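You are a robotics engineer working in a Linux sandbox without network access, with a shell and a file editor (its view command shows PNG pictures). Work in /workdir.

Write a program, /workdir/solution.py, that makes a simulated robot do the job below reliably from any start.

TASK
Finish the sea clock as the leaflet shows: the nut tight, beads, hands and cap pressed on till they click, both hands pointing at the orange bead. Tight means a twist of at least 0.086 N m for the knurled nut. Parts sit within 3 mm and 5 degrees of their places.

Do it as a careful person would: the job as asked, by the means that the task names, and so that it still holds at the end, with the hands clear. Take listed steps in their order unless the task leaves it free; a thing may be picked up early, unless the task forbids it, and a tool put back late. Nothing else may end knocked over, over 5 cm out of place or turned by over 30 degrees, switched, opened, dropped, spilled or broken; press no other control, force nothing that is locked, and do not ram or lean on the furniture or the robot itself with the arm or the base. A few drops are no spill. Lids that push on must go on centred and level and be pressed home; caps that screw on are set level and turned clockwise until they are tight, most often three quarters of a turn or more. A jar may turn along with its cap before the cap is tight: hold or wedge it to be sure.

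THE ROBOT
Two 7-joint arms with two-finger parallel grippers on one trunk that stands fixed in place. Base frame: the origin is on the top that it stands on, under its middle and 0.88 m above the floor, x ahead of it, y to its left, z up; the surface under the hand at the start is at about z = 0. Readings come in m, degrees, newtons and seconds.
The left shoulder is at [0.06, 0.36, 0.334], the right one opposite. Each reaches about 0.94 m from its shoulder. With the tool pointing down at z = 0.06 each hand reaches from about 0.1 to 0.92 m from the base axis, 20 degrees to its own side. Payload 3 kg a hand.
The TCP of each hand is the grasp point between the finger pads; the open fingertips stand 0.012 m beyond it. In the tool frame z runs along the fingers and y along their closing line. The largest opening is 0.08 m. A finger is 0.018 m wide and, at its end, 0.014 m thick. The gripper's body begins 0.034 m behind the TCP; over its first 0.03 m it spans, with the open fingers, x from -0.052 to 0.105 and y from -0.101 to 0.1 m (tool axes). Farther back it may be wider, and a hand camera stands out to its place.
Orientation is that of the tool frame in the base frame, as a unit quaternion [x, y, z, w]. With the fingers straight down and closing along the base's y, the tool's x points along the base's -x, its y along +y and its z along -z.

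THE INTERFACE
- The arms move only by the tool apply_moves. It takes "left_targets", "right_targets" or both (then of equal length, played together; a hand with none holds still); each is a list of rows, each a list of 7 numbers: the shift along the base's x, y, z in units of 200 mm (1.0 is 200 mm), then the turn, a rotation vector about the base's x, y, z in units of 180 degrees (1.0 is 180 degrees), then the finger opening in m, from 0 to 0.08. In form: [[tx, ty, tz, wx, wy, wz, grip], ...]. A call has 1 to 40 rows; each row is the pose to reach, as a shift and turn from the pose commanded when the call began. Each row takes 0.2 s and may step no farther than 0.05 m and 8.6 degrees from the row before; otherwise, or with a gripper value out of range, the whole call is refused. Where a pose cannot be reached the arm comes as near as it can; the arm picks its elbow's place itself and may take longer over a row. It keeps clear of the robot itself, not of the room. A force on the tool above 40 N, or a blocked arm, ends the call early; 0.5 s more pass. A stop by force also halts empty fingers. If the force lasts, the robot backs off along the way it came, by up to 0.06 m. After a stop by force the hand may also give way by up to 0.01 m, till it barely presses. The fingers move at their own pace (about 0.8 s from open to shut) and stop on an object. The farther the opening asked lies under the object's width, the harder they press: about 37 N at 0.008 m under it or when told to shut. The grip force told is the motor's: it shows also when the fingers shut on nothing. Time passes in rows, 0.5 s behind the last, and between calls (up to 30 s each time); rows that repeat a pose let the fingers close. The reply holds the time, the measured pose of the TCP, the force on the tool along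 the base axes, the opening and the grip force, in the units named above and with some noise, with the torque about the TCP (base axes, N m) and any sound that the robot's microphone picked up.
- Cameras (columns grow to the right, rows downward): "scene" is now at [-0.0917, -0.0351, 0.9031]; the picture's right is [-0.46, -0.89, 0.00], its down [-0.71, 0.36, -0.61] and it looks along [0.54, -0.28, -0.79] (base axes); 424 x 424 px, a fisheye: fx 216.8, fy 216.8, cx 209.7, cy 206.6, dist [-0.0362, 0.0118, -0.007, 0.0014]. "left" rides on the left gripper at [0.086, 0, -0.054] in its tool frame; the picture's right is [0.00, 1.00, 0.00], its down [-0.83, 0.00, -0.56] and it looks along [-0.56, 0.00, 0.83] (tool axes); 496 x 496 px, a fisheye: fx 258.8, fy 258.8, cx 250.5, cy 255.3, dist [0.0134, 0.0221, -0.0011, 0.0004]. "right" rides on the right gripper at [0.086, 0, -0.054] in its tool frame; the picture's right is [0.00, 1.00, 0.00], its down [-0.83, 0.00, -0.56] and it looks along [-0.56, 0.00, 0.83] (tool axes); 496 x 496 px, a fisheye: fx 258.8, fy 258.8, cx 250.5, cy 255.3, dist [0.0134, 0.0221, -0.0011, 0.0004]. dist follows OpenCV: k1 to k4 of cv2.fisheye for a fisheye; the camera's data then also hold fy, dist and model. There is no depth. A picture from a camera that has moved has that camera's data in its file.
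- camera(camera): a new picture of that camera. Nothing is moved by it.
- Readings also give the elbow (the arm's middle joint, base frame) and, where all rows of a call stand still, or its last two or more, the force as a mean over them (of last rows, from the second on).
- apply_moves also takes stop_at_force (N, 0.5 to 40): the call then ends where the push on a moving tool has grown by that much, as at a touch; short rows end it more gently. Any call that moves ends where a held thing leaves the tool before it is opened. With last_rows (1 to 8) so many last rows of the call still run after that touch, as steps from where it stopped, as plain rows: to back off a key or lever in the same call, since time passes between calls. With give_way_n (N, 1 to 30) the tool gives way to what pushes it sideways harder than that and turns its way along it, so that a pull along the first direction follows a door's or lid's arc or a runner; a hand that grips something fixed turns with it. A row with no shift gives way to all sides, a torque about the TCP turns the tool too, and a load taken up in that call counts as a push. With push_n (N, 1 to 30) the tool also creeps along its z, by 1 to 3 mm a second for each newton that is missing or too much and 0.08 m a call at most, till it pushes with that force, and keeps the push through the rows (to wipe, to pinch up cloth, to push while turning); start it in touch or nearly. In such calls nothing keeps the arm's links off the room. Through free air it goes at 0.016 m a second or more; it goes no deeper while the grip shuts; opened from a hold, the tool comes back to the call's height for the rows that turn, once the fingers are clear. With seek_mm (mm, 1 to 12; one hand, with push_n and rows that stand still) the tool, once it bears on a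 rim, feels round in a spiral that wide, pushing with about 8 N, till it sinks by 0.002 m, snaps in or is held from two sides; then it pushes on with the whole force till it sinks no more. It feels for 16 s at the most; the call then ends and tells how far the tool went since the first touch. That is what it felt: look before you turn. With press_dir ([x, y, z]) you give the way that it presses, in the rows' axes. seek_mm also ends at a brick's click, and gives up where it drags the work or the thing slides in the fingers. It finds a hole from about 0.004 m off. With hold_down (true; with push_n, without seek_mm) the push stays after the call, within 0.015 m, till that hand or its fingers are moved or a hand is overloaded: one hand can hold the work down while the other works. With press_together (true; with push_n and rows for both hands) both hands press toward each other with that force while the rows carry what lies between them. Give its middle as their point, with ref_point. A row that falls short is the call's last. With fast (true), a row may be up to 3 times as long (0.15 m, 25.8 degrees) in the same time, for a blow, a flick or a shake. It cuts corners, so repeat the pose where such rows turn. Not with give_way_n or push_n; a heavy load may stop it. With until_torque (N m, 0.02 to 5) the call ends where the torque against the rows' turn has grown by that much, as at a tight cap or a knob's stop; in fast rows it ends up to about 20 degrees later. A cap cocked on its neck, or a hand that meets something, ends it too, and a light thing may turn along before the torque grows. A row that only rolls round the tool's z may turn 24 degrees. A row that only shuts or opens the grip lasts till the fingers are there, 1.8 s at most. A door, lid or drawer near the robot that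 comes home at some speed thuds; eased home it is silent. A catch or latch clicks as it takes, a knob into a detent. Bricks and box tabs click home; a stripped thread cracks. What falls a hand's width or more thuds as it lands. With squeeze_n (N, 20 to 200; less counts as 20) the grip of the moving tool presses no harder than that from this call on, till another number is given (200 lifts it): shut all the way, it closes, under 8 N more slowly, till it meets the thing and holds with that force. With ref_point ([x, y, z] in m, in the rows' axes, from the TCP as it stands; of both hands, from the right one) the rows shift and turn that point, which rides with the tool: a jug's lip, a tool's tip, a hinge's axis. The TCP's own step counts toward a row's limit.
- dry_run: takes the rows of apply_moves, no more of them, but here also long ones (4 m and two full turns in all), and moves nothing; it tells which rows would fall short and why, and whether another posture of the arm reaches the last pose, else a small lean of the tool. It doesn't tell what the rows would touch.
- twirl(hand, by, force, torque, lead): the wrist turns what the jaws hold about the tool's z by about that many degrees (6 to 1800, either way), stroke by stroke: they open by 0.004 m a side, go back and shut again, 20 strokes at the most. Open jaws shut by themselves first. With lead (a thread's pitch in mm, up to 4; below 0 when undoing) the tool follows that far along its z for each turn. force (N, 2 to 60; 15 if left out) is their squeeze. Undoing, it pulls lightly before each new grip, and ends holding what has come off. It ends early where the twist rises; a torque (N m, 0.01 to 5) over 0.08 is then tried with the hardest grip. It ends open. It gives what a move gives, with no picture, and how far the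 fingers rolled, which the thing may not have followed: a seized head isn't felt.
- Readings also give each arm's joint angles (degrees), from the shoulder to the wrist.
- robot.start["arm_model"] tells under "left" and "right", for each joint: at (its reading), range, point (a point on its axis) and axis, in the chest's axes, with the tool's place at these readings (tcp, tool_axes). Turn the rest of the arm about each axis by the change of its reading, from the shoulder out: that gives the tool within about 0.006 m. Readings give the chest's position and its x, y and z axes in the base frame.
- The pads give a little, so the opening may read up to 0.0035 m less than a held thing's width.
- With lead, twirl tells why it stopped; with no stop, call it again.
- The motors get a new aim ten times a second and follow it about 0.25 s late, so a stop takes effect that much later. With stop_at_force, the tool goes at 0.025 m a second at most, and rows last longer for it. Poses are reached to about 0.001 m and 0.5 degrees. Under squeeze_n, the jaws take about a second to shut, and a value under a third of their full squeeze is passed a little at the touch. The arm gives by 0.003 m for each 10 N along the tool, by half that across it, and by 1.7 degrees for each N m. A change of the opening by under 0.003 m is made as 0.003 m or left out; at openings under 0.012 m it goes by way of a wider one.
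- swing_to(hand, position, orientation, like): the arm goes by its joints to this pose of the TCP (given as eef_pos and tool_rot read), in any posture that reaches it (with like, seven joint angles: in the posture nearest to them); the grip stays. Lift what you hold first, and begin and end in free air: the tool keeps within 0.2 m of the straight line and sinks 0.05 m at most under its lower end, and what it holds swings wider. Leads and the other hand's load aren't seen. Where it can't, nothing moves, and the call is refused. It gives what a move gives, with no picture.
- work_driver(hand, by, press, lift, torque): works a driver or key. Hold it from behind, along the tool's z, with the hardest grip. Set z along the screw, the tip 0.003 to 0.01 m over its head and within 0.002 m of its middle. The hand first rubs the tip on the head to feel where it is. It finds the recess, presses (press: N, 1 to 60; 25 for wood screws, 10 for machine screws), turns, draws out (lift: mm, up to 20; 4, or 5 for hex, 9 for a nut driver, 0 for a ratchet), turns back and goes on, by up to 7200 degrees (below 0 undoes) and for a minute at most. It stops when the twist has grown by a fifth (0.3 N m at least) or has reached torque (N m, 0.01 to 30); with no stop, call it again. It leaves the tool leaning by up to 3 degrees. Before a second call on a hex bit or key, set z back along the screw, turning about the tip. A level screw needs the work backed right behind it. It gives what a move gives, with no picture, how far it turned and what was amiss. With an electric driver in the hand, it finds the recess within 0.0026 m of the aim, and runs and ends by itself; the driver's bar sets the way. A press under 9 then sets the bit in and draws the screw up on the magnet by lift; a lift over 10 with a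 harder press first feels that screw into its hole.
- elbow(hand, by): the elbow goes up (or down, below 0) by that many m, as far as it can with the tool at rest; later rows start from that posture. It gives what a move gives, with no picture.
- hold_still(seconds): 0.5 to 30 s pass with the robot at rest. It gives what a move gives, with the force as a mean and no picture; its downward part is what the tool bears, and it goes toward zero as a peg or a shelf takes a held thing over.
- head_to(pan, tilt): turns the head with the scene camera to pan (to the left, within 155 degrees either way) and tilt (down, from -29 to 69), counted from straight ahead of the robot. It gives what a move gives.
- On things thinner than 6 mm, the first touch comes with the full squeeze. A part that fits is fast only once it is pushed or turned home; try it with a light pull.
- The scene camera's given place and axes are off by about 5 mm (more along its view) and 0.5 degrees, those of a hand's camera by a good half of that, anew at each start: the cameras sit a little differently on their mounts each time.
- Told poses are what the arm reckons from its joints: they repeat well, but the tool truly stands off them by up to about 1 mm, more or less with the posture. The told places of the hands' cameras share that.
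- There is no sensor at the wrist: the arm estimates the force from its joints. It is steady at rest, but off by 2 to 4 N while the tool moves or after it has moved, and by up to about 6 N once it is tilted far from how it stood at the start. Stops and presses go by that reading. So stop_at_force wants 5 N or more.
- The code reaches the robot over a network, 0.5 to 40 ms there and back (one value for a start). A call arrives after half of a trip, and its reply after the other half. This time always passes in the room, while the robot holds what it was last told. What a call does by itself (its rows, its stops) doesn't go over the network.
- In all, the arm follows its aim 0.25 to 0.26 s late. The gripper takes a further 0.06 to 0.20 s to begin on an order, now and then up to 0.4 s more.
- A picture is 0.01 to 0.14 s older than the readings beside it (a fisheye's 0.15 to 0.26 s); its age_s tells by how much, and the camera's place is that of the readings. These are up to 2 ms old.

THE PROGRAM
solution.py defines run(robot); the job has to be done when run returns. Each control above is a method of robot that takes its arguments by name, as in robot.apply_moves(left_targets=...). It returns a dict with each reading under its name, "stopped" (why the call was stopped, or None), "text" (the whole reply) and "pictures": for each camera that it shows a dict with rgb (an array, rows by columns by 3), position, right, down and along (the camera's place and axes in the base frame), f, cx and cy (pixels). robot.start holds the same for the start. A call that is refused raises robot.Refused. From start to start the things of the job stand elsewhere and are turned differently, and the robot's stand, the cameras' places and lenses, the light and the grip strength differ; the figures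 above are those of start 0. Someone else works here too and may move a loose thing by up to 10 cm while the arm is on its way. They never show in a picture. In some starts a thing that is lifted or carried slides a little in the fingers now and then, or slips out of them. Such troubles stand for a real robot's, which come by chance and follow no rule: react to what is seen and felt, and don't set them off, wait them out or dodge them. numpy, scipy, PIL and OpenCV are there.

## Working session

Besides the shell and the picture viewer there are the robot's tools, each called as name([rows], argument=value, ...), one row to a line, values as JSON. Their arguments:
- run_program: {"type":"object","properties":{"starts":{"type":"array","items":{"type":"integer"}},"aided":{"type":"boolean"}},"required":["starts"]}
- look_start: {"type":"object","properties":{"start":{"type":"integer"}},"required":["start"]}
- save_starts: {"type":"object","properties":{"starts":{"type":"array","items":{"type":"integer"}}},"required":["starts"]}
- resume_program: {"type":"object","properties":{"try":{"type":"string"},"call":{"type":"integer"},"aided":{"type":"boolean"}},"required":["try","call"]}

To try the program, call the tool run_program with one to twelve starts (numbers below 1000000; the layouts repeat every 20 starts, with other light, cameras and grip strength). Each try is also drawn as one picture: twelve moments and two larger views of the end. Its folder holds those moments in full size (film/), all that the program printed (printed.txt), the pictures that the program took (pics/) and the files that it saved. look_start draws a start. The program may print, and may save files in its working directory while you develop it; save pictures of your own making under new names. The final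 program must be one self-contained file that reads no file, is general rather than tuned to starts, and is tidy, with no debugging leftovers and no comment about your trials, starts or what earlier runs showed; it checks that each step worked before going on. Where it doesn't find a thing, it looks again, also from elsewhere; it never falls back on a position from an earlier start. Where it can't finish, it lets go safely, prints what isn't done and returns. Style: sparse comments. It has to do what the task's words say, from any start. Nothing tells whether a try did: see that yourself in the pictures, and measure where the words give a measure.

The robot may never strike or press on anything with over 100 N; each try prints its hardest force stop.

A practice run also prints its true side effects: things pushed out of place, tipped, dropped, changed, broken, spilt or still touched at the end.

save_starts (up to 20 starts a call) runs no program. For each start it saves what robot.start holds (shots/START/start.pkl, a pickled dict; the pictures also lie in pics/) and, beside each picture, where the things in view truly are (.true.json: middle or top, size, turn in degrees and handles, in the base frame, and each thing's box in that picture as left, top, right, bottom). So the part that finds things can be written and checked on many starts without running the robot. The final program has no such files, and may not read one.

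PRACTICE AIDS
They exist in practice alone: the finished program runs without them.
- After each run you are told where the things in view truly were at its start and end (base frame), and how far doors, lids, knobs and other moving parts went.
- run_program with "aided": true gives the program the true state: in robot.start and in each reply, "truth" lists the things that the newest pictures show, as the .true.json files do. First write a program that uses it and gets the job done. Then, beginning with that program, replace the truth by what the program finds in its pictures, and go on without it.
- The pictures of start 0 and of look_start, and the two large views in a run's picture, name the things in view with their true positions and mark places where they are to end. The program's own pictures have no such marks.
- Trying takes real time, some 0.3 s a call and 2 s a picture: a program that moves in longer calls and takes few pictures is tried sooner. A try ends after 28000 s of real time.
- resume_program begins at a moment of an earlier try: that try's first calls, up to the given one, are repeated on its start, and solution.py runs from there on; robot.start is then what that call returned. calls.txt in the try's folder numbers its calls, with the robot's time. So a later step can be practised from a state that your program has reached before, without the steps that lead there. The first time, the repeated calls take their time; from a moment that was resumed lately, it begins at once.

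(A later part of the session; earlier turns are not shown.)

run_program(starts=[401,403,404,407,409,411,412,414,415,417,418], aided=false)

```text
start 401: the program ran to its end; ended at 1898 s after 1215 calls; force stops 0; side effects: none; picture: runs/062_start401/film.png
truly, at the start (base frame, m): clock face middle [0.271, -0.011, 0.041], turned 28.0 degrees; washer middle [0.353, 0.125, 0.019], turned -90.0 degrees; knurled nut middle [0.297, 0.125, 0.014], turned -90.0 degrees; short hand middle [0.177, -0.164, 0.014], turned 103.0 degrees; long hand middle [0.33, -0.234, 0.014], turned -78.0 degrees; spindle cap middle [0.267, -0.292, 0.015], turned 45.0 degrees; orange hour bead middle [0.297, 0.306, 0.006], turned 15.0 degrees; white hour bead middle [0.372, 0.192, 0.015], turned 66.0 degrees; white hour bead middle [0.21, 0.228, 0.015], turned 102.0 degrees; white hour bead middle [0.204, 0.181, 0.015], turned -165.0 degrees; resin stirrer head middle [0.396, 0.45, 0.299], slid to 0.0 (shut 0.0, open 0.11); resin stirrer paddle middle [0.348, 0.45, 0.184], turned to 0.0 degrees (shut 0.0, open 360.0); paint shaker rubber cup middle [0.453, 0.23, 0.082], slid to -0.0 (shut 0.0, open 0.004); sea clock leaflet middle [0.515, -0.077, 0.133], turned -88.0 degrees; paint shaker middle [0.453, 0.23, 0.035], turned -90.0 degrees; ink bottle middle [0.567, -0.252, 0.578], turned -100.0 degrees
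truly, at the end (base frame, m): clock face middle [0.271, -0.011, 0.041], turned 28.0 degrees; washer middle [0.271, -0.011, 0.037], turned -110.0 degrees; knurled nut middle [0.297, 0.125, 0.014], turned -90.0 degrees; short hand middle [0.177, -0.164, 0.014], turned 103.0 degrees; long hand middle [0.33, -0.234, 0.014], turned -78.0 degrees; spindle cap middle [0.267, -0.292, 0.015], turned 45.0 degrees; orange hour bead middle [0.297, 0.306, 0.006], turned 15.0 degrees; white hour bead middle [0.372, 0.192, 0.015], turned 66.0 degrees; white hour bead middle [0.21, 0.228, 0.015], turned 102.0 degrees; white hour bead middle [0.204, 0.181, 0.015], turned -165.0 degrees; ink bottle middle [0.565, -0.397, 0.578], turned -108.0 degrees; ink bottle middle [0.568, -0.35, 0.578], turned -110.0 degrees; ink bottle middle [0.569, -0.304, 0.578], turned -58.0 degrees; ink bottle middle [0.567, -0.445, 0.578], turned -112.0 degrees; ink bottle middle [0.567, -0.252, 0.578], turned -100.0 degrees; ink bottle middle [0.566, -0.493, 0.578], turned -91.0 degrees
truly, parts that move: resin stirrer head slides from 0 (shut) to 110 (open) mm: 0 at the start, 0 to 0 on the way, 0 at the end; resin stirrer paddle turns from 0 (shut) to 360 (open) degrees: 0 at the start, 0 to 0 on the way, 0 at the end; paint shaker rubber cup slides from 0 (shut) to 4 (open) mm: -0 at the start, -0 to -0 on the way, -0 at the end; resin bench first stack first drawer slides from 0 (shut) to 380 (open) mm: 0 at the start, 0 to 0 on the way, 0 at the end; resin stirrer power switch turns from 0 (shut) to 40 (open) degrees: -0 at the start, -0 to -0 on the way, -0 at the end; ultraviolet lamp tray slides from 0 (shut) to 130 (open) mm: 0 at the start, 0 to 0 on the way, 0 at the end; ultraviolet lamp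 start button slides from 0 (shut) to 3 (open) mm: -0 at the start, -0 to -0 on the way, -0 at the end
washer: it slipped out of the fingers
washer: it slipped out of the fingers
washer: it was not found
washer: it was not found
Stopped: a part stays out of sight
Not done: washer, nut, orange bead at 12 o'clock, white bead at 3 o'clock, white bead at 6 o'clock, white bead at 9 o'clock, short hand, long hand, cap

start 403: the program ran to its end; ended at 1875 s after 1125 calls; force stops 0; side effects: none; picture: runs/062_start403/film.png
truly, at the start (base frame, m): clock face middle [0.289, 0.04, 0.041], turned -90.0 degrees; washer middle [0.353, 0.175, 0.019], turned -90.0 degrees; knurled nut middle [0.272, 0.169, 0.014], turned -54.0 degrees; short hand middle [0.333, -0.086, 0.014], turned 25.0 degrees; long hand middle [0.336, -0.197, 0.014], turned -76.0 degrees; spindle cap middle [0.22, -0.239, 0.015], turned 86.0 degrees; orange hour bead middle [0.353, 0.295, 0.015], turned -90.0 degrees; white hour bead middle [0.368, 0.241, 0.015], turned 81.0 degrees; white hour bead middle [0.189, 0.286, 0.015], turned -103.0 degrees; white hour bead middle [0.218, 0.216, 0.015], turned 12.0 degrees; resin stirrer head middle [0.396, 0.5, 0.299], slid to 0.0 (shut 0.0, open 0.11); resin stirrer paddle middle [0.348, 0.5, 0.184], turned to 0.0 degrees (shut 0.0, open 360.0); paint shaker rubber cup middle [0.453, 0.28, 0.082], slid to -0.0 (shut 0.0, open 0.004); resin stirrer power switch middle [0.399, 0.448, 0.035], turned to -0.0 degrees (shut 0.0, open 40.0); paint shaker middle [0.453, 0.28, 0.035], turned -90.0 degrees; sea clock leaflet middle [0.527, -0.02, 0.133], turned -92.0 degrees
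truly, at the end (base frame, m): clock face middle [0.283, 0.038, 0.041], turned -87.0 degrees; knurled nut middle [0.283, 0.038, 0.042], turned -15.0 degrees; short hand middle [0.302, 0.038, 0.052], turned -88.0 degrees; long hand middle [0.314, 0.039, 0.062], turned -87.0 degrees; spindle cap middle [0.283, 0.038, 0.073], turned -104.0 degrees; orange hour bead middle [0.349, 0.041, 0.041], turned 145.0 degrees; white hour bead middle [0.279, 0.104, 0.041], turned -155.0 degrees; white hour bead middle [0.217, 0.034, 0.041], turned 40.0 degrees; white hour bead middle [0.287, -0.028, 0.041], turned 35.0 degrees; ink bottle middle [0.565, -0.347, 0.578], turned -108.0 degrees; ink bottle middle [0.567, -0.395, 0.578], turned -112.0 degrees; ink bottle middle [0.568, -0.3, 0.578], turned -110.0 degrees; ink bottle middle [0.567, -0.443, 0.578], turned -91.0 degrees; ink bottle middle [0.569, -0.253, 0.578], turned -58.0 degrees; ink bottle middle [0.567, -0.202, 0.578], turned -100.0 degrees; resin stirrer head middle [0.396, 0.5, 0.299], slid to 0.0 (shut 0.0, open 0.11)
truly, parts that move: resin stirrer head slides from 0 (shut) to 110 (open) mm: 0 at the start, 0 to 0 on the way, 0 at the end; resin stirrer paddle turns from 0 (shut) to 360 (open) degrees: 0 at the start, 0 to 0 on the way, 0 at the end; paint shaker rubber cup slides from 0 (shut) to 4 (open) mm: -0 at the start, -0 to -0 on the way, -0 at the end; resin stirrer power switch turns from 0 (shut) to 40 (open) degrees: -0 at the start, -0 to -0 on the way, -0 at the end; ultraviolet lamp tray slides from 0 (shut) to 130 (open) mm: 0 at the start, 0 to 0 on the way, 0 at the end; ultraviolet lamp start button slides from 0 (shut) to 3 (open) mm: -0 at the start, -0 to -0 on the way, -0 at the end
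white bead at 6 o'clock: it slipped out of the fingers
white bead at 6 o'clock: it slipped out of the fingers
white bead at 9 o'clock: it is no longer there
white bead at 9 o'clock: the fingers shut on nothing
white bead at 9 o'clock: the fingers shut on nothing
white bead at 9 o'clock: it slipped out of the fingers
The clock is finished.

start 404: the program ran to its end; ended at 1038 s after 613 calls; force stops 0; side effects: none; picture: runs/062_start404/film.png
truly, at the start (base frame, m): clock face middle [0.23, -0.007, 0.041], turned -21.0 degrees; washer middle [0.353, 0.125, 0.019], turned -90.0 degrees; knurled nut middle [0.276, 0.14, 0.014], turned -19.0 degrees; short hand middle [0.178, -0.172, 0.014], turned 49.0 degrees; long hand middle [0.228, -0.22, 0.014], turned 87.0 degrees; spindle cap middle [0.177, -0.304, 0.006], turned -74.0 degrees; orange hour bead middle [0.308, 0.289, 0.006], turned 107.0 degrees; white hour bead middle [0.333, 0.18, 0.015], turned 168.0 degrees; white hour bead middle [0.195, 0.275, 0.015], turned -167.0 degrees; white hour bead middle [0.202, 0.194, 0.015], turned 98.0 degrees; resin stirrer head middle [0.396, 0.45, 0.299], slid to 0.0 (shut 0.0, open 0.11); resin stirrer plug middle [0.673, 0.35, 0.24], turned -90.0 degrees; sea clock leaflet middle [0.53, -0.081, 0.133], turned -90.0 degrees; ink bottle middle [0.567, -0.252, 0.578], turned -100.0 degrees; paint shaker plug middle [0.673, 0.15, 0.24], turned -90.0 degrees; resin stirrer middle [0.383, 0.45, 0.185], turned -90.0 degrees
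truly, at the end (base frame, m): clock face middle [0.241, -0.007, 0.041], turned -22.0 degrees; knurled nut middle [0.241, -0.007, 0.042], turned -19.0 degrees; short hand middle [0.249, 0.011, 0.052], turned -23.0 degrees; long hand middle [0.253, 0.022, 0.062], turned -23.0 degrees; spindle cap middle [0.241, -0.007, 0.073], turned 59.0 degrees; orange hour bead middle [0.266, 0.054, 0.041], turned -10.0 degrees; white hour bead middle [0.216, -0.068, 0.041], turned 9.0 degrees; white hour bead middle [0.18, 0.018, 0.041], turned -107.0 degrees; white hour bead middle [0.302, -0.032, 0.041], turned 118.0 degrees; ink bottle middle [0.568, -0.35, 0.578], turned -110.0 degrees; ink bottle middle [0.565, -0.397, 0.578], turned -108.0 degrees; ink bottle middle [0.569, -0.304, 0.578], turned -58.0 degrees; ink bottle middle [0.567, -0.445, 0.578], turned -112.0 degrees; ink bottle middle [0.567, -0.252, 0.578], turned -100.0 degrees; ink bottle middle [0.566, -0.493, 0.578], turned -91.0 degrees; resin stirrer head middle [0.396, 0.45, 0.299], slid to 0.0 (shut 0.0, open 0.11)
truly, parts that move: resin stirrer head slides from 0 (shut) to 110 (open) mm: 0 at the start, 0 to 0 on the way, 0 at the end; paint shaker rubber cup slides from 0 (shut) to 4 (open) mm: -0 at the start, -0 to -0 on the way, -0 at the end; resin bench first stack first drawer slides from 0 (shut) to 380 (open) mm: 0 at the start, 0 to 0 on the way, 0 at the end; resin stirrer power switch turns from 0 (shut) to 40 (open) degrees: -0 at the start, -0 to -0 on the way, -0 at the end; ultraviolet lamp tray slides from 0 (shut) to 130 (open) mm: 0 at the start, 0 to 0 on the way, 0 at the end; ultraviolet lamp start button slides from 0 (shut) to 3 (open) mm: -0 at the start, -0 to -0 on the way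, -0 at the end; resin stirrer paddle turns from 0 (shut) to 360 (open) degrees: 0 at the start, 0 to 0 on the way, 0 at the end
orange bead at 12 o'clock: it slipped out of the fingers
cap: it slipped out of the fingers
The clock is finished.

start 407: the program ran to its end; ended at 773 s after 437 calls; force stops 0; side effects: none; picture: runs/062_start407/film.png
truly, at the start (base frame, m): clock face middle [0.248, -0.003, 0.041], turned -92.0 degrees; washer middle [0.318, 0.129, 0.019], turned -92.0 degrees; knurled nut middle [0.254, 0.147, 0.014], turned -66.0 degrees; short hand middle [0.228, -0.124, 0.014], turned 98.0 degrees; long hand middle [0.28, -0.19, 0.014], turned -92.0 degrees; spindle cap middle [0.224, -0.229, 0.015], turned -71.0 degrees; orange hour bead middle [0.301, 0.271, 0.015], turned -101.0 degrees; white hour bead middle [0.31, 0.187, 0.015], turned -103.0 degrees; white hour bead middle [0.196, 0.285, 0.015], turned 169.0 degrees; white hour bead middle [0.215, 0.247, 0.015], turned -38.0 degrees; resin stirrer head middle [0.396, 0.45, 0.299], slid to 0.0 (shut 0.0, open 0.11); resin stirrer paddle middle [0.348, 0.45, 0.184], turned to 0.0 degrees (shut 0.0, open 360.0); sea clock leaflet middle [0.51, -0.067, 0.133], turned -88.0 degrees; paint shaker plug middle [0.673, 0.15, 0.24], turned -90.0 degrees; resin stirrer plug middle [0.673, 0.35, 0.24], turned -90.0 degrees; paint shaker rubber cup middle [0.453, 0.23, 0.082], slid to -0.0 (shut 0.0, open 0.004)
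truly, at the end (base frame, m): clock face middle [0.25, -0.001, 0.041], turned -93.0 degrees; knurled nut middle [0.25, -0.001, 0.042], turned -110.0 degrees; short hand middle [0.269, -0.003, 0.052], turned -95.0 degrees; long hand middle [0.281, -0.004, 0.062], turned -94.0 degrees; spindle cap middle [0.25, -0.001, 0.073], turned -156.0 degrees; orange hour bead middle [0.316, -0.005, 0.041], turned -107.0 degrees; white hour bead middle [0.254, 0.064, 0.041], turned -27.0 degrees; white hour bead middle [0.184, 0.002, 0.041], turned 6.0 degrees; white hour bead middle [0.246, -0.067, 0.041], turned 26.0 degrees; ink bottle middle [0.565, -0.397, 0.578], turned -108.0 degrees; ink bottle middle [0.568, -0.35, 0.578], turned -110.0 degrees; ink bottle middle [0.569, -0.303, 0.578], turned -58.0 degrees; ink bottle middle [0.567, -0.445, 0.578], turned -112.0 degrees; ink bottle middle [0.567, -0.252, 0.578], turned -100.0 degrees; resin stirrer head middle [0.396, 0.45, 0.299], slid to 0.0 (shut 0.0, open 0.11); resin stirrer paddle middle [0.348, 0.45, 0.184], turned to 0.0 degrees (shut 0.0, open 360.0)
truly, parts that move: resin stirrer head slides from 0 (shut) to 110 (open) mm: 0 at the start, 0 to 0 on the way, 0 at the end; resin stirrer paddle turns from 0 (shut) to 360 (open) degrees: 0 at the start, 0 to 0 on the way, 0 at the end; paint shaker rubber cup slides from 0 (shut) to 4 (open) mm: -0 at the start, -0 to -0 on the way, -0 at the end; resin bench first stack first drawer slides from 0 (shut) to 380 (open) mm: 0 at the start, 0 to 0 on the way, 0 at the end; resin stirrer power switch turns from 0 (shut) to 40 (open) degrees: -0 at the start, -0 to -0 on the way, -0 at the end; ultraviolet lamp tray slides from 0 (shut) to 130 (open) mm: 0 at the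 start, 0 to 0 on the way, 0 at the end; ultraviolet lamp start button slides from 0 (shut) to 3 (open) mm: -0 at the start, -0 to -0 on the way, -0 at the end
white bead at 6 o'clock: it slipped out of the fingers
The clock is finished.

start 409: the program ran to its end; ended at 711 s after 411 calls; force stops 0; side effects: none; picture: runs/062_start409/film.png
truly, at the start (base frame, m): clock face middle [0.271, -0.042, 0.041], turned -179.0 degrees; washer middle [0.353, 0.075, 0.019], turned -90.0 degrees; knurled nut middle [0.281, 0.076, 0.014], turned 22.0 degrees; short hand middle [0.263, -0.187, 0.014], turned -117.0 degrees; long hand middle [0.328, -0.245, 0.014], turned -90.0 degrees; spindle cap middle [0.21, -0.299, 0.015], turned 30.0 degrees; orange hour bead middle [0.325, 0.221, 0.015], turned 9.0 degrees; white hour bead middle [0.353, 0.137, 0.015], turned -90.0 degrees; white hour bead middle [0.209, 0.195, 0.015], turned -111.0 degrees; white hour bead middle [0.255, 0.115, 0.015], turned 18.0 degrees; resin stirrer head middle [0.396, 0.4, 0.299], slid to 0.0 (shut 0.0, open 0.11); resin stirrer paddle middle [0.348, 0.4, 0.184], turned to 0.0 degrees (shut 0.0, open 360.0); paint shaker rubber cup middle [0.453, 0.18, 0.082], slid to -0.0 (shut 0.0, open 0.004); sea clock leaflet middle [0.505, -0.12, 0.133], turned -90.0 degrees; resin stirrer plug middle [0.673, 0.3, 0.24], turned -90.0 degrees; resin stirrer power switch middle [0.399, 0.348, 0.035], turned to -0.0 degrees (shut 0.0, open 40.0)
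truly, at the end (base frame, m): clock face middle [0.271, -0.044, 0.041], turned -178.0 degrees; knurled nut middle [0.271, -0.044, 0.042], turned -20.0 degrees; short hand middle [0.272, -0.063, 0.052], turned -179.0 degrees; long hand middle [0.272, -0.075, 0.062], turned -179.0 degrees; spindle cap middle [0.271, -0.044, 0.073], turned 11.0 degrees; orange hour bead middle [0.273, -0.11, 0.041], turned -40.0 degrees; white hour bead middle [0.337, -0.042, 0.041], turned -45.0 degrees; white hour bead middle [0.269, 0.022, 0.041], turned 34.0 degrees; white hour bead middle [0.205, -0.046, 0.041], turned -87.0 degrees; ink bottle middle [0.569, -0.353, 0.578], turned -58.0 degrees; ink bottle middle [0.568, -0.4, 0.578], turned -110.0 degrees; ink bottle middle [0.567, -0.302, 0.578], turned -100.0 degrees; ink bottle middle [0.565, -0.447, 0.578], turned -108.0 degrees; ink bottle middle [0.567, -0.543, 0.578], turned -91.0 degrees; resin stirrer head middle [0.396, 0.4, 0.299], slid to 0.0 (shut 0.0, open 0.11); resin stirrer paddle middle [0.348, 0.4, 0.184], turned to 0.0 degrees (shut 0.0, open 360.0)
truly, parts that move: resin stirrer head slides from 0 (shut) to 110 (open) mm: 0 at the start, 0 to 0 on the way, 0 at the end; resin stirrer paddle turns from 0 (shut) to 360 (open) degrees: 0 at the start, 0 to 0 on the way, 0 at the end; paint shaker rubber cup slides from 0 (shut) to 4 (open) mm: -0 at the start, -0 to -0 on the way, -0 at the end; resin stirrer power switch turns from 0 (shut) to 40 (open) degrees: -0 at the start, -0 to -0 on the way, -0 at the end; resin bench first stack first drawer slides from 0 (shut) to 380 (open) mm: 0 at the start, 0 to 0 on the way, 0 at the end; ultraviolet lamp tray slides from 0 (shut) to 130 (open) mm: 0 at the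 start, 0 to 0 on the way, 0 at the end; ultraviolet lamp start button slides from 0 (shut) to 3 (open) mm: -0 at the start, -0 to -0 on the way, -0 at the end
The clock is finished.

start 411: the program ran to its end; ended at 854 s after 519 calls; force stops 0; side effects: none; picture: runs/062_start411/film.png
truly, at the start (base frame, m): clock face middle [0.249, 0.002, 0.041], turned -83.0 degrees; washer middle [0.353, 0.125, 0.019], turned -90.0 degrees; knurled nut middle [0.297, 0.125, 0.014], turned -90.0 degrees; short hand middle [0.19, -0.143, 0.018], turned -108.0 degrees; long hand middle [0.319, -0.191, 0.014], turned 38.0 degrees; spindle cap middle [0.21, -0.226, 0.015], turned -72.0 degrees; orange hour bead middle [0.36, 0.293, 0.007], turned 164.0 degrees; white hour bead middle [0.347, 0.165, 0.015], turned 33.0 degrees; white hour bead middle [0.225, 0.222, 0.015], turned -169.0 degrees; white hour bead middle [0.259, 0.206, 0.015], turned 37.0 degrees; resin stirrer head middle [0.396, 0.45, 0.299], slid to 0.0 (shut 0.0, open 0.11); sea clock leaflet middle [0.505, -0.081, 0.133], turned -90.0 degrees; resin stirrer paddle middle [0.348, 0.45, 0.184], turned to 0.0 degrees (shut 0.0, open 360.0); paint shaker plug middle [0.673, 0.15, 0.24], turned -90.0 degrees; resin stirrer plug middle [0.673, 0.35, 0.24], turned -90.0 degrees; paint shaker rubber cup middle [0.453, 0.23, 0.082], slid to -0.0 (shut 0.0, open 0.004)
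truly, at the end (base frame, m): clock face middle [0.243, -0.003, 0.041], turned -80.0 degrees; knurled nut middle [0.243, -0.003, 0.042], turned -104.0 degrees; short hand middle [0.261, 0.001, 0.052], turned -77.0 degrees; long hand middle [0.273, 0.003, 0.062], turned -79.0 degrees; spindle cap middle [0.243, -0.003, 0.073], turned -157.0 degrees; orange hour bead middle [0.308, 0.009, 0.041], turned -131.0 degrees; white hour bead middle [0.231, 0.062, 0.041], turned 157.0 degrees; white hour bead middle [0.178, -0.015, 0.041], turned 134.0 degrees; white hour bead middle [0.255, -0.068, 0.041], turned -123.0 degrees; ink bottle middle [0.565, -0.397, 0.578], turned -108.0 degrees; ink bottle middle [0.568, -0.35, 0.578], turned -110.0 degrees; ink bottle middle [0.569, -0.303, 0.578], turned -58.0 degrees; ink bottle middle [0.567, -0.445, 0.578], turned -112.0 degrees; ink bottle middle [0.567, -0.252, 0.578], turned -100.0 degrees; resin stirrer head middle [0.396, 0.45, 0.299], slid to 0.0 (shut 0.0, open 0.11); resin stirrer paddle middle [0.348, 0.45, 0.184], turned to 0.0 degrees (shut 0.0, open 360.0)
truly, parts that move: resin stirrer head slides from 0 (shut) to 110 (open) mm: 0 at the start, 0 to 0 on the way, 0 at the end; resin stirrer paddle turns from 0 (shut) to 360 (open) degrees: 0 at the start, 0 to 0 on the way, 0 at the end; paint shaker rubber cup slides from 0 (shut) to 4 (open) mm: -0 at the start, -0 to -0 on the way, -0 at the end; resin bench first stack first drawer slides from 0 (shut) to 380 (open) mm: 0 at the start, 0 to 0 on the way, 0 at the end; ultraviolet lamp tray slides from 0 (shut) to 130 (open) mm: 0 at the start, 0 to 0 on the way, 0 at the end; ultraviolet lamp start button slides from 0 (shut) to 3 (open) mm: -0 at the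 start, -0 to -0 on the way, -0 at the end; resin stirrer power switch turns from 0 (shut) to 40 (open) degrees: -0 at the start, -0 to -0 on the way, -0 at the end
white bead at 6 o'clock: it slipped out of the fingers
The clock is finished.

start 412: the program ran to its end; ended at 1794 s after 1075 calls; force stops 0; side effects: none; picture: runs/062_start412/film.png
truly, at the start (base frame, m): clock face middle [0.289, 0.04, 0.041], turned -90.0 degrees; washer middle [0.353, 0.175, 0.019], turned -90.0 degrees; knurled nut middle [0.303, 0.211, 0.014], turned 101.0 degrees; short hand middle [0.297, -0.123, 0.014], turned -66.0 degrees; long hand middle [0.321, -0.198, 0.014], turned -102.0 degrees; spindle cap middle [0.261, -0.247, 0.015], turned -171.0 degrees; orange hour bead middle [0.317, 0.365, 0.007], turned -2.0 degrees; white hour bead middle [0.328, 0.268, 0.015], turned -178.0 degrees; white hour bead middle [0.236, 0.319, 0.015], turned 125.0 degrees; white hour bead middle [0.256, 0.263, 0.015], turned -126.0 degrees; resin stirrer head middle [0.396, 0.5, 0.299], slid to 0.0 (shut 0.0, open 0.11); sea clock leaflet middle [0.511, -0.031, 0.133], turned -91.0 degrees; paint shaker plug middle [0.673, 0.2, 0.24], turned -90.0 degrees; resin stirrer plug middle [0.673, 0.4, 0.24], turned -90.0 degrees; resin stirrer middle [0.383, 0.5, 0.185], turned -90.0 degrees; resin stirrer power switch middle [0.399, 0.448, 0.035], turned to -0.0 degrees (shut 0.0, open 40.0)
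truly, at the end (base frame, m): clock face middle [0.284, 0.04, 0.041], turned -87.0 degrees; washer middle [0.284, 0.04, 0.036], turned -110.0 degrees; knurled nut middle [0.284, 0.04, 0.042], turned 86.0 degrees; short hand middle [0.297, -0.123, 0.014], turned -66.0 degrees; long hand middle [0.321, -0.198, 0.014], turned -102.0 degrees; spindle cap middle [0.261, -0.247, 0.015], turned -171.0 degrees; orange hour bead middle [0.245, 0.413, 0.007], turned 102.0 degrees; white hour bead middle [0.328, 0.268, 0.015], turned -178.0 degrees; white hour bead middle [0.236, 0.319, 0.015], turned 125.0 degrees; white hour bead middle [0.256, 0.263, 0.015], turned -126.0 degrees; ink bottle middle [0.565, -0.347, 0.578], turned -108.0 degrees; ink bottle middle [0.567, -0.395, 0.578], turned -112.0 degrees; ink bottle middle [0.568, -0.3, 0.578], turned -110.0 degrees; ink bottle middle [0.566, -0.443, 0.578], turned -91.0 degrees; ink bottle middle [0.569, -0.254, 0.578], turned -58.0 degrees; ink bottle middle [0.567, -0.202, 0.578], turned -100.0 degrees
truly, parts that move: resin stirrer head slides from 0 (shut) to 110 (open) mm: 0 at the start, 0 to 0 on the way, 0 at the end; resin stirrer power switch turns from 0 (shut) to 40 (open) degrees: -0 at the start, -0 to -0 on the way, -0 at the end; paint shaker rubber cup slides from 0 (shut) to 4 (open) mm: -0 at the start, -0 to -0 on the way, -0 at the end; ultraviolet lamp tray slides from 0 (shut) to 130 (open) mm: 0 at the start, 0 to 0 on the way, 0 at the end; ultraviolet lamp start button slides from 0 (shut) to 3 (open) mm: -0 at the start, -0 to -0 on the way, -0 at the end; resin stirrer paddle turns from 0 (shut) to 360 (open) degrees: 0 at the start, 0 to 0 on the way, 0 at the end
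orange bead at 12 o'clock: it is no longer there
orange bead at 12 o'clock: it was not found
orange bead at 12 o'clock: it was not found
orange bead at 12 o'clock: it was not found
orange bead at 12 o'clock: it was not found
Stopped: a part stays out of sight
Not done: orange bead at 12 o'clock, white bead at 3 o'clock, white bead at 6 o'clock, white bead at 9 o'clock, short hand, long hand, cap

start 414: the program ran to its end; ended at 696 s after 394 calls; force stops 0; side effects: none; picture: runs/062_start414/film.png
truly, at the start (base frame, m): clock face middle [0.245, -0.002, 0.041], turned -176.0 degrees; washer middle [0.345, 0.125, 0.019], turned -90.0 degrees; knurled nut middle [0.275, 0.151, 0.014], turned 80.0 degrees; short hand middle [0.216, -0.179, 0.014], turned -111.0 degrees; long hand middle [0.317, -0.195, 0.014], turned -90.0 degrees; orange hour bead middle [0.363, 0.268, 0.015], turned 42.0 degrees; white hour bead middle [0.345, 0.187, 0.015], turned -90.0 degrees; white hour bead middle [0.199, 0.239, 0.015], turned 24.0 degrees; white hour bead middle [0.254, 0.207, 0.015], turned 100.0 degrees; resin stirrer head middle [0.396, 0.45, 0.299], slid to 0.0 (shut 0.0, open 0.11); resin stirrer paddle middle [0.348, 0.45, 0.184], turned to 0.0 degrees (shut 0.0, open 360.0); paint shaker rubber cup middle [0.453, 0.23, 0.082], slid to -0.0 (shut 0.0, open 0.004); sea clock leaflet middle [0.509, -0.069, 0.133], turned -95.0 degrees; paint shaker middle [0.453, 0.23, 0.035], turned -90.0 degrees; resin stirrer power switch middle [0.399, 0.398, 0.035], turned to -0.0 degrees (shut 0.0, open 40.0); resin stirrer middle [0.383, 0.45, 0.185], turned -90.0 degrees
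truly, at the end (base frame, m): clock face middle [0.242, -0.004, 0.041], turned -174.0 degrees; knurled nut middle [0.242, -0.004, 0.042], turned 68.0 degrees; short hand middle [0.244, -0.023, 0.052], turned -173.0 degrees; long hand middle [0.245, -0.035, 0.062], turned -174.0 degrees; spindle cap middle [0.242, -0.004, 0.073], turned 28.0 degrees; orange hour bead middle [0.249, -0.069, 0.041], turned -21.0 degrees; white hour bead middle [0.235, 0.062, 0.041], turned 45.0 degrees; white hour bead middle [0.308, 0.003, 0.041], turned -50.0 degrees; white hour bead middle [0.177, -0.011, 0.041], turned 42.0 degrees; ink bottle middle [0.565, -0.397, 0.578], turned -108.0 degrees; ink bottle middle [0.568, -0.35, 0.578], turned -110.0 degrees; ink bottle middle [0.569, -0.303, 0.578], turned -58.0 degrees; ink bottle middle [0.567, -0.445, 0.578], turned -112.0 degrees; ink bottle middle [0.567, -0.252, 0.578], turned -100.0 degrees; resin stirrer head middle [0.396, 0.45, 0.299], slid to 0.0 (shut 0.0, open 0.11); resin stirrer paddle middle [0.348, 0.45, 0.184], turned to 0.0 degrees (shut 0.0, open 360.0)
truly, parts that move: resin stirrer head slides from 0 (shut) to 110 (open) mm: 0 at the start, 0 to 0 on the way, 0 at the end; resin stirrer paddle turns from 0 (shut) to 360 (open) degrees: 0 at the start, 0 to 0 on the way, 0 at the end; paint shaker rubber cup slides from 0 (shut) to 4 (open) mm: -0 at the start, -0 to -0 on the way, -0 at the end; resin stirrer power switch turns from 0 (shut) to 40 (open) degrees: -0 at the start, -0 to -0 on the way, -0 at the end; resin bench first stack first drawer slides from 0 (shut) to 380 (open) mm: 0 at the start, 0 to 0 on the way, 0 at the end; ultraviolet lamp tray slides from 0 (shut) to 130 (open) mm: 0 at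 the start, 0 to 0 on the way, 0 at the end; ultraviolet lamp start button slides from 0 (shut) to 3 (open) mm: -0 at the start, -0 to -0 on the way, -0 at the end
The clock is finished.

start 415: the program ran to its end; ended at 942 s after 562 calls; force stops 0; side effects: none; picture: runs/062_start415/film.png
truly, at the start (base frame, m): clock face middle [0.289, -0.01, 0.041], turned -90.0 degrees; washer middle [0.353, 0.125, 0.019], turned -90.0 degrees; knurled nut middle [0.284, 0.126, 0.014], turned -93.0 degrees; short hand middle [0.188, -0.144, 0.014], turned 65.0 degrees; long hand middle [0.31, -0.222, 0.014], turned 99.0 degrees; spindle cap middle [0.236, -0.255, 0.015], turned -153.0 degrees; orange hour bead middle [0.353, 0.245, 0.015], turned -90.0 degrees; white hour bead middle [0.361, 0.173, 0.015], turned -169.0 degrees; white hour bead middle [0.222, 0.223, 0.015], turned -146.0 degrees; white hour bead middle [0.176, 0.159, 0.006], turned 107.0 degrees; resin stirrer head middle [0.396, 0.45, 0.299], slid to 0.0 (shut 0.0, open 0.11); resin stirrer plug middle [0.673, 0.35, 0.24], turned -90.0 degrees; resin stirrer paddle middle [0.348, 0.45, 0.184], turned to 0.0 degrees (shut 0.0, open 360.0); paint shaker plug middle [0.673, 0.15, 0.24], turned -90.0 degrees; paint shaker rubber cup middle [0.453, 0.23, 0.082], slid to -0.0 (shut 0.0, open 0.004); sea clock leaflet middle [0.524, -0.077, 0.133], turned -92.0 degrees
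truly, at the end (base frame, m): clock face middle [0.285, -0.011, 0.041], turned -91.0 degrees; knurled nut middle [0.285, -0.011, 0.042], turned -64.0 degrees; short hand middle [0.304, -0.011, 0.052], turned -91.0 degrees; long hand middle [0.316, -0.012, 0.062], turned -91.0 degrees; spindle cap middle [0.285, -0.011, 0.073], turned -122.0 degrees; orange hour bead middle [0.351, -0.012, 0.041], turned 158.0 degrees; white hour bead middle [0.219, -0.01, 0.041], turned -7.0 degrees; white hour bead middle [0.284, -0.077, 0.041], turned 175.0 degrees; white hour bead middle [0.286, 0.055, 0.041], turned 153.0 degrees; ink bottle middle [0.565, -0.397, 0.578], turned -108.0 degrees; ink bottle middle [0.568, -0.35, 0.578], turned -110.0 degrees; ink bottle middle [0.569, -0.303, 0.578], turned -58.0 degrees; ink bottle middle [0.567, -0.445, 0.578], turned -112.0 degrees; ink bottle middle [0.567, -0.252, 0.578], turned -100.0 degrees; resin stirrer head middle [0.396, 0.45, 0.299], slid to 0.0 (shut 0.0, open 0.11); resin stirrer paddle middle [0.348, 0.45, 0.184], turned to 0.0 degrees (shut 0.0, open 360.0)
truly, parts that move: resin stirrer head slides from 0 (shut) to 110 (open) mm: 0 at the start, 0 to 0 on the way, 0 at the end; resin stirrer paddle turns from 0 (shut) to 360 (open) degrees: 0 at the start, 0 to 0 on the way, 0 at the end; paint shaker rubber cup slides from 0 (shut) to 4 (open) mm: -0 at the start, -0 to -0 on the way, -0 at the end; resin bench first stack first drawer slides from 0 (shut) to 380 (open) mm: 0 at the start, 0 to 0 on the way, 0 at the end; resin stirrer power switch turns from 0 (shut) to 40 (open) degrees: -0 at the start, -0 to -0 on the way, -0 at the end; ultraviolet lamp tray slides from 0 (shut) to 130 (open) mm: 0 at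 the start, 0 to 0 on the way, 0 at the end; ultraviolet lamp start button slides from 0 (shut) to 3 (open) mm: -0 at the start, -0 to -0 on the way, -0 at the end
white bead at 9 o'clock: the fingers shut on nothing
cap: it is no longer there
The clock is finished.

start 417: the program ran to its end; ended at 845 s after 461 calls; force stops 0; side effects: none; picture: runs/062_start417/film.png
truly, at the start (base frame, m): clock face middle [0.282, 0.053, 0.041], turned -89.0 degrees; washer middle [0.344, 0.189, 0.019], turned -89.0 degrees; knurled nut middle [0.266, 0.172, 0.014], turned -126.0 degrees; short hand middle [0.289, -0.069, 0.014], turned 120.0 degrees; long hand middle [0.323, -0.131, 0.014], turned -89.0 degrees; spindle cap middle [0.182, -0.152, 0.015], turned -98.0 degrees; orange hour bead middle [0.342, 0.309, 0.015], turned -89.0 degrees; white hour bead middle [0.331, 0.247, 0.015], turned 13.0 degrees; white hour bead middle [0.248, 0.333, 0.015], turned -19.0 degrees; white hour bead middle [0.217, 0.278, 0.015], turned 93.0 degrees; resin stirrer head middle [0.396, 0.5, 0.299], slid to 0.0 (shut 0.0, open 0.11); resin stirrer paddle middle [0.348, 0.5, 0.184], turned to 0.0 degrees (shut 0.0, open 360.0); sea clock leaflet middle [0.522, -0.016, 0.133], turned -91.0 degrees; paint shaker plug middle [0.673, 0.2, 0.24], turned -90.0 degrees; resin stirrer plug middle [0.673, 0.4, 0.24], turned -90.0 degrees; resin stirrer middle [0.383, 0.5, 0.185], turned -90.0 degrees
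truly, at the end (base frame, m): clock face middle [0.283, 0.055, 0.041], turned -95.0 degrees; washer middle [0.283, 0.055, 0.036], turned -117.0 degrees; knurled nut middle [0.283, 0.055, 0.042], turned -88.0 degrees; short hand middle [0.302, 0.054, 0.052], turned -95.0 degrees; long hand middle [0.314, 0.053, 0.062], turned -95.0 degrees; spindle cap middle [0.283, 0.055, 0.073], turned -101.0 degrees; orange hour bead middle [0.349, 0.05, 0.041], turned -40.0 degrees; white hour bead middle [0.278, -0.01, 0.041], turned -99.0 degrees; white hour bead middle [0.289, 0.121, 0.041], turned 81.0 degrees; white hour bead middle [0.218, 0.061, 0.041], turned 37.0 degrees; ink bottle middle [0.565, -0.347, 0.578], turned -108.0 degrees; ink bottle middle [0.567, -0.395, 0.578], turned -112.0 degrees; ink bottle middle [0.568, -0.3, 0.578], turned -110.0 degrees; ink bottle middle [0.567, -0.443, 0.578], turned -91.0 degrees; ink bottle middle [0.569, -0.253, 0.578], turned -58.0 degrees; ink bottle middle [0.567, -0.202, 0.578], turned -100.0 degrees
truly, parts that move: resin stirrer head slides from 0 (shut) to 110 (open) mm: 0 at the start, 0 to 0 on the way, 0 at the end; resin stirrer paddle turns from 0 (shut) to 360 (open) degrees: 0 at the start, 0 to 0 on the way, 0 at the end; paint shaker rubber cup slides from 0 (shut) to 4 (open) mm: -0 at the start, -0 to -0 on the way, -0 at the end; resin bench first stack first drawer slides from 0 (shut) to 380 (open) mm: 0 at the start, 0 to 0 on the way, 0 at the end; resin stirrer power switch turns from 0 (shut) to 40 (open) degrees: -0 at the start, -0 to -0 on the way, -0 at the end; ultraviolet lamp tray slides from 0 (shut) to 130 (open) mm: 0 at the start, 0 to 0 on the way, 0 at the end; ultraviolet lamp start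 button slides from 0 (shut) to 3 (open) mm: -0 at the start, -0 to -0 on the way, -0 at the end
cap: it is no longer there
The clock is finished.

start 418: the program ran to its end; ended at 861 s after 497 calls; force stops 0; side effects: none; picture: runs/062_start418/film.png
truly, at the start (base frame, m): clock face middle [0.289, -0.01, 0.041], turned -90.0 degrees; washer middle [0.353, 0.125, 0.019], turned -90.0 degrees; knurled nut middle [0.272, 0.106, 0.014], turned 167.0 degrees; short hand middle [0.286, -0.145, 0.014], turned -25.0 degrees; long hand middle [0.328, -0.195, 0.014], turned -90.0 degrees; spindle cap middle [0.177, -0.301, 0.006], turned 127.0 degrees; orange hour bead middle [0.332, 0.29, 0.006], turned -151.0 degrees; white hour bead middle [0.327, 0.205, 0.015], turned -17.0 degrees; white hour bead middle [0.209, 0.247, 0.015], turned -76.0 degrees; white hour bead middle [0.221, 0.208, 0.015], turned 45.0 degrees; resin stirrer head middle [0.396, 0.45, 0.299], slid to 0.0 (shut 0.0, open 0.11); resin stirrer plug middle [0.673, 0.35, 0.24], turned -90.0 degrees; sea clock leaflet middle [0.522, -0.071, 0.133], turned -91.0 degrees; paint shaker plug middle [0.673, 0.15, 0.24], turned -90.0 degrees; ink bottle middle [0.567, -0.252, 0.578], turned -100.0 degrees; resin stirrer middle [0.383, 0.45, 0.185], turned -90.0 degrees
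truly, at the end (base frame, m): clock face middle [0.283, -0.01, 0.041], turned -92.0 degrees; washer middle [0.283, -0.01, 0.036], turned -105.0 degrees; knurled nut middle [0.283, -0.01, 0.042], turned -151.0 degrees; short hand middle [0.302, -0.011, 0.052], turned -93.0 degrees; long hand middle [0.314, -0.011, 0.062], turned -92.0 degrees; spindle cap middle [0.283, -0.01, 0.073], turned 27.0 degrees; orange hour bead middle [0.349, -0.012, 0.041], turned 109.0 degrees; white hour bead middle [0.285, 0.056, 0.041], turned 69.0 degrees; white hour bead middle [0.217, -0.008, 0.041], turned -96.0 degrees; white hour bead middle [0.282, -0.076, 0.041], turned 0.0 degrees; ink bottle middle [0.565, -0.397, 0.578], turned -108.0 degrees; ink bottle middle [0.568, -0.35, 0.578], turned -110.0 degrees; ink bottle middle [0.569, -0.303, 0.578], turned -58.0 degrees; ink bottle middle [0.567, -0.445, 0.578], turned -112.0 degrees; ink bottle middle [0.567, -0.252, 0.578], turned -100.0 degrees; resin stirrer head middle [0.396, 0.45, 0.299], slid to 0.0 (shut 0.0, open 0.11)
truly, parts that move: resin stirrer head slides from 0 (shut) to 110 (open) mm: 0 at the start, 0 to 0 on the way, 0 at the end; paint shaker rubber cup slides from 0 (shut) to 4 (open) mm: -0 at the start, -0 to -0 on the way, -0 at the end; resin bench first stack first drawer slides from 0 (shut) to 380 (open) mm: 0 at the start, 0 to 0 on the way, 0 at the end; resin stirrer power switch turns from 0 (shut) to 40 (open) degrees: -0 at the start, -0 to -0 on the way, -0 at the end; ultraviolet lamp tray slides from 0 (shut) to 130 (open) mm: 0 at the start, 0 to 0 on the way, 0 at the end; ultraviolet lamp start button slides from 0 (shut) to 3 (open) mm: -0 at the start, -0 to -0 on the way, -0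 at the end; resin stirrer paddle turns from 0 (shut) to 360 (open) degrees: 0 at the start, 0 to 0 on the way, 0 at the end
The clock is finished.
```

```bash
cd /workdir; cat src/g_scene.py; cat src/b_view.py
```

```text
class Seat(namedtuple('Seat', 'kind hour rise')):
    """Where a part belongs: on the pin at an hour or else on the spindle, that far over the face."""

    def foot(self, clock):
        return clock.centre if self.hour is None else clock.at(self.hour, PIN_RADIUS)

    def centre(self, clock):
        return self.foot(clock) + (self.rise + self.kind.height / 2) * UP

    @property
    def top(self):
        return SPINDLE_TOP if self.hour is None else PIN_TOP

    def __str__(self):
        return self.kind.name + ('' if self.hour is None else f" at {self.hour} o'clock")


SEATS = (Seat(WASHER, None, 0.0), Seat(NUT, None, 0.003), Seat(ORANGE, 12, 0.0), Seat(WHITE, 3, 0.0),
         Seat(WHITE, 6, 0.0), Seat(WHITE, 9, 0.0), Seat(SHORT, None, 0.012), Seat(LONG, None, 0.0222),
         Seat(CAP, None, 0.032))
PEG_Z, PIN_TOP, SPINDLE_TOP = 0.017, 0.007, 0.038
FAINT, CLEAR = 0.3, 0.48


def peaks(image, floor):
    """The cells of the local maxima, the highest first."""
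    cells = np.argwhere((image == ndimage.maximum_filter(image, 15)) & (image > floor))
    return sorted(map(tuple, cells), key=lambda cell: -image[cell])


class Scene:
    """What is known of the board, the clock and the parts."""

    def __init__(self, board, clock):
        self.board, self.clock, self.to_do = board, clock, list(SEATS)
        self.parts, self.mirages, self.peg = [], [], None

    def ground(self, points):
        on_face = np.linalg.norm((points - self.clock.centre)[..., :2], axis=-1) < FACE_RADIUS
        return np.where(on_face, FACE_Z, BOARD_Z * (self.board.inset(points) > 0))

    def grounds(self, kind, p):
        """The heights on which a part near p may lie."""
        near = self.ground(p + np.array([0.005 * heading(a) for a in range(0, 360, 45)]))
        if kind is WASHER and (self.peg is None or flat_distance(p, self.peg) < 0.006):
            near = np.r_[near, PEG_Z]
        return np.unique(near)

    def wood(self, views):
        """The tones in which the views show the board round the clock."""
        points = self.board.centre + grid(BOARD_Z * UP, 0.09, 0.28, 0.01).reshape(-1, 3) @ self.board.axes.T
        points = points[np.abs(np.linalg.norm(points - self.clock.centre, axis=1) - 0.17) < 0.05]
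        seen = np.vstack([tones(view.sample(points))[view.shows(points)] for view in views])
        return np.median(seen, axis=0) if len(seen) > 50 else WOOD

    def fixtures(self):
        clock, face = self.clock, self.clock.centre[2]
        posts = [[*base[:2], radius, top] for base in BASES for radius, top in ((0.102, 0.175), (0.092, 0.42))]
        posts += [[0, 0, 0.05, 1], [0, 0, 0.075, 0.03]]
        posts += [[*clock.centre[:2], FACE_RADIUS + 0.002, face], [*clock.at(12, 0.089)[:2], 0.009, 0.022]]
        posts += [[*clock.centre[:2], 0.012, face + 0.012], [*clock.centre[:2], 0.008, face + 0.045]]
        for seat in SEATS:
            if seat.hour:
                radius, top = (0.003, PIN_TOP) if seat in self.to_do else (0.008, 0.013)
                posts += [[*seat.foot(clock)[:2], radius, face + top]]
            elif seat.kind.blade and seat not in self.to_do:
                posts += Part(seat.kind, 1, seat.centre(clock), UP, heading(clock.noon)).posts()[1:]
        return posts

    def room(self, but=None):
        """All that is in a hand's way, but for the small things at one place."""
        posts = self.fixtures() + [post for part in self.parts if part.score > CLEAR for post in part.posts()]
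        posts += [] if self.peg is None else [[*self.peg[:2], 0.006, PEG_Z + 0.006]]
        return Room(self.board, [p for p in posts if but is None or p[2] > 0.02 or flat_distance(p, but) > 0.004])

    def pass_over(self, part):
        """Puts a part last among its kind, or forgets it if it is doubtful."""
        if part.score > CLEAR:
            part.score = CLEAR + 0.001
        else:
            self.parts.remove(part)
            self.mirages.append(part.centre)

    def measure(self, colour, views, guess, reach, rough=False):
        """The loose part of that colour that best explains the views."""
        found = []
        for kind in dict.fromkeys(seat.kind for seat in self.to_do if seat.kind.colour == colour):
            if kind.blade and rough:
                guess = fit_part(kind, views, guess, [self.ground(guess)], 0.6 * kind.blade, UP[None])[1]
            grounds = self.grounds(kind, guess)
            level = list(grounds) == [BOARD_Z]
            axes = UP[None] if kind.blade else STEADY if level or rough else ANY_WAY
            score, centre, axis = fit_part(kind, views, guess, grounds, reach, axes)
            blade = None
            if kind.blade:
                slopes = [0] if level or len(views) == 1 else range(-10, 51, 10)
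                fit, blade = fit_blade(kind, views, centre - BLADE_DROP * UP, slopes)
                score, axis = (score + min(fit, 1)) / 2, unit(UP - blade * blade[2])
            found.append(Part(kind, score, centre, -axis if axis[2] < 0 and not kind.domed else axis, blade))
        return max(found, key=lambda part: part.score)

    def standing_out(self, views, points):
        """How far the views disagree about the cloth at each point, as they do where something stands on it."""
        near, layers, maps = np.ones((3, 3)), [], [np.full(points.shape[:2], np.inf)]
        for view in views:
            sight = (view.eye - points) / (view.eye - points)[..., 2:]
            seen = view.shows(points) & (np.linalg.norm(sight, axis=-1) < 1.55)
            for z in (0.001, BOARD_Z, FACE_Z):
                seen &= self.ground(points + z * sight) < z
            seen = ndimage.binary_erosion(seen, iterations=3)
            light = blur(np.log(view.sample(points).mean(-1) + 8), 0.9)
            light -= blur(light * seen, 5) / (blur(seen, 5) + 1e-6)
            layers.append((light, cv2.erode(light, near), cv2.dilate(light, near), seen, view.eye))
        for (a, a_low, a_high, a_seen, a_eye), (b, b_low, b_high, b_seen, b_eye) in combinations(layers, 2):
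            both = a_seen & b_seen
            if np.linalg.norm(a_eye - b_eye) > 0.05 and both.any():
                apart = np.clip(np.max([a - b_high, b_low - a, b - a_high, a_low - b], axis=0), 0, 0.1)
                cover = blur(both, 4)
                maps.append(np.where(cover > 0.6, 20 * blur(apart * both, 4) / (cover + 1e-6), np.inf))
        maps = np.sort(maps, axis=0)
        quartile = np.maximum(np.isfinite(maps).sum(0, keepdims=True) - 1, 0) // 4
        return np.nan_to_num(np.take_along_axis(maps, quartile, 0)[0], posinf=0)

    def scan(self, views):
        """Lists what may be loose parts, the likeliest first."""
        self.board = fit_board(views, [self.board], 0.004) or self.board
        cloth = self.board.centre + grid([-0.025, 0, 0], 0.225, 0.4, 0.001) @ self.board.axes.T
        points = cloth + (self.ground(cloth) + 0.008)[..., None] * UP
        weights = np.array([view.shows(points) * unit(view.eye - points)[..., 2] ** 8 for view in views], np.float32)
        shares = weights / (weights.sum(0) + 1e-9)
        colours = dict.fromkeys(seat.kind.colour for seat in self.to_do)
        fixed = Room(self.board, self.fixtures())

        def spots(image, floor):
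            return [cell for cell in peaks(image, floor) if fixed.distances(points[cell][None])[0] > 0.003]

        def against_board(view):
            behind = view.eye + (points - view.eye) * (view.eye[2] - BOARD_Z) / (view.eye - points)[..., 2:]
            return self.board.inset(behind) > 0.001

        found = []
        for colour in colours:
            image = sum(share * view.sample(points, view.alike(colour)) * (colour != 'pale' or against_board(view))
                        for view, share in zip(views, shares))
            for i, j in spots(blur(image, 4) - blur(image, 12), 0.15)[:8]:
                nearest = [views[k] for k in np.argsort(-weights[:, i, j])[:3] if weights[k, i, j] > 0]
                if nearest:
                    found.append(self.measure(colour, nearest, points[i, j], 0.004, rough=True))
        found = [part for part in found if part.score > FAINT and fixed.distances(part.centre[None])[0] > 0.001]
        if 'pale' in colours:
            odd = self.standing_out(views, cloth)
            odd = odd - ndimage.grey_opening(odd, 25) / 2
            cells = [cell for cell in spots(odd, 0.25) if all(flat_distance(points[cell], p) > 0.008 for p in self.mirages)]
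            found += [Part(WHITE, FAINT * odd[cell] / 2, points[cell]) for cell in cells[:8]]
        self.parts = []
        for part in sorted(found, key=lambda part: -part.score - 0.2 * (part.blade is not None)):
            rivals = [other for other in self.parts if other.score > CLEAR or other.kind.colour == part.kind.colour]
            if all(flat_distance(part.centre, post) > post[2] + 0.005 for other in rivals for post in other.posts()):
                wanted = sum(seat.kind.colour == part.kind.colour for seat in self.to_do)
                if sum(other.kind.colour == part.kind.colour for other in self.parts) >= wanted:
                    part.score = min(part.score, CLEAR - 0.001)
                self.parts.append(part)


WOOD = (0.18, 0.34, 4.7)


def blur(image, sigma):
    return cv2.GaussianBlur(np.float32(image), (0, 0), sigma)


def tones(rgb):
    """Red over green, green over blue and brightness, as logarithms."""
    logs = np.log(rgb + 8)
    return np.stack([logs[..., 0] - logs[..., 1], logs[..., 1] - logs[..., 2], logs[..., 1]], -1)


class View:
    """A fisheye picture and its camera's pose, corrected by what is known of the mount."""

    def __init__(self, picture, mount, hidden=(), wood=WOOD):
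        self.rgb = np.asarray(picture['rgb'], np.float32)
        U, _, Vt = np.linalg.svd(np.column_stack([picture['right'], picture['down'], picture['along']]))
        self.told_R, self.told_eye = U @ Vt, np.array(picture['position'], float)
        self.f = np.array([picture['f'], picture['fy']])
        self.centre = np.array([picture['cx'], picture['cy']])
        self.dist, self.colours = np.array(picture['dist']), {}
        self.correct(mount)
        rows, columns = np.indices(self.rgb.shape[:2])
        free = np.uint8((np.hypot(columns - self.centre[0], rows - self.centre[1]) < 280) & (rows < self.centre[1] + 140))
        for points in hidden:
            cv2.fillConvexPoly(free, cv2.convexHull(np.int32(self.project(points))), 0)
        self.free = cv2.erode(free, np.ones((17, 17)), borderValue=0)
        tone, self.wood = tones(self.rgb[:320:4, ::4]).reshape(-1, 3), wood
        for _ in range(2):
            wooden = (np.abs(tone - self.wood) < [0.12, 0.14, 0.9]).all(1)
            self.wood = np.median(tone[wooden], axis=0) if wooden.sum() > 200 else self.wood

    def correct(self, mount):
        """The mount holds the camera's shift and turn on the hand, and the error in the arm's height."""
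        self.eye = self.told_eye + self.told_R @ mount[:3] + mount[6] * UP
        self.R = self.told_R @ cv2.Rodrigues(np.array(mount[3:6]))[0]

    def bend(self, t):
        k, s = self.dist, t * t
        return t * (1 + s * (k[0] + s * (k[1] + s * (k[2] + s * k[3]))))

    def project(self, points):
        q = (np.asarray(points) - self.eye) @ self.R
        r = np.hypot(q[..., 0], q[..., 1]) + 1e-12
        return q[..., :2] * (self.bend(np.arctan2(r, q[..., 2])) / r)[..., None] * self.f + self.centre

    def shows(self, points):
        """Whether the points lie in the picture, clear of the hand."""
        column, row = np.moveaxis(np.clip(self.project(points), 0, len(self.free) - 1).astype(int), -1, 0)
        return self.free[row, column] > 0

    def sample(self, points, image=None):
        px = self.project(points).astype(np.float32)
        px = px.reshape(-1, px.shape[-2], 2)
        out = cv2.remap(self.rgb if image is None else image, px, None, cv2.INTER_LINEAR)
        return out.reshape(np.shape(points)[:-1] + out.shape[2:])

    def alike(self, colour):
        """From 0 to 1, how much each pixel is of that colour; the board's wood tells the light's cast."""
        if colour not in self.colours:
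            rgb = blur(self.rgb, 0.6)
            tone = tones(rgb) - self.wood
            tint = tone[..., 0] + 0.14 + 1j * (tone[..., 1] + 0.3)
            strength, hue = np.abs(tint), np.angle(tint, deg=True)
            if colour == 'pale':
                image = ramp(strength, 0.27, 0.08) * ramp(tone[..., 2], -0.8, -0.3)
            elif colour == 'black':
                value = np.log(rgb.max(-1) + 8)
                image = ramp(strength, 0.4, 0.18) * ramp(ndimage.grey_closing(value, 51) - value, 0.25, 0.8)
            elif colour == 'red':
                image = ramp(tint.real - 0.8 * tint.imag, 0.1, 0.55) * ramp(hue, 36, 26)
            elif colour == 'orange':
                image = ramp(tint.real - 0.42 * tint.imag, 0.04, 0.19) * ramp(hue, 18, 32) * ramp(strength, 0.15, 0.4)
            else:
                image = ramp(strength, 0.45, 0.85) * ramp(hue, 58, 68) * ramp(hue, 110, 95)
            self.colours[colour] = np.float32(image)
        return self.colours[colour]


def grid(centre, half_x, half_y, step):
    """Points of a level patch; rows run along x and columns along y."""
    x, y = (np.arange(-round(h / step), round(h / step) + 1) * step for h in (half_x, half_y))
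    return np.stack(np.broadcast_arrays(centre[0] + x[:, None], centre[1] + y[None, :], centre[2]), -1)
```

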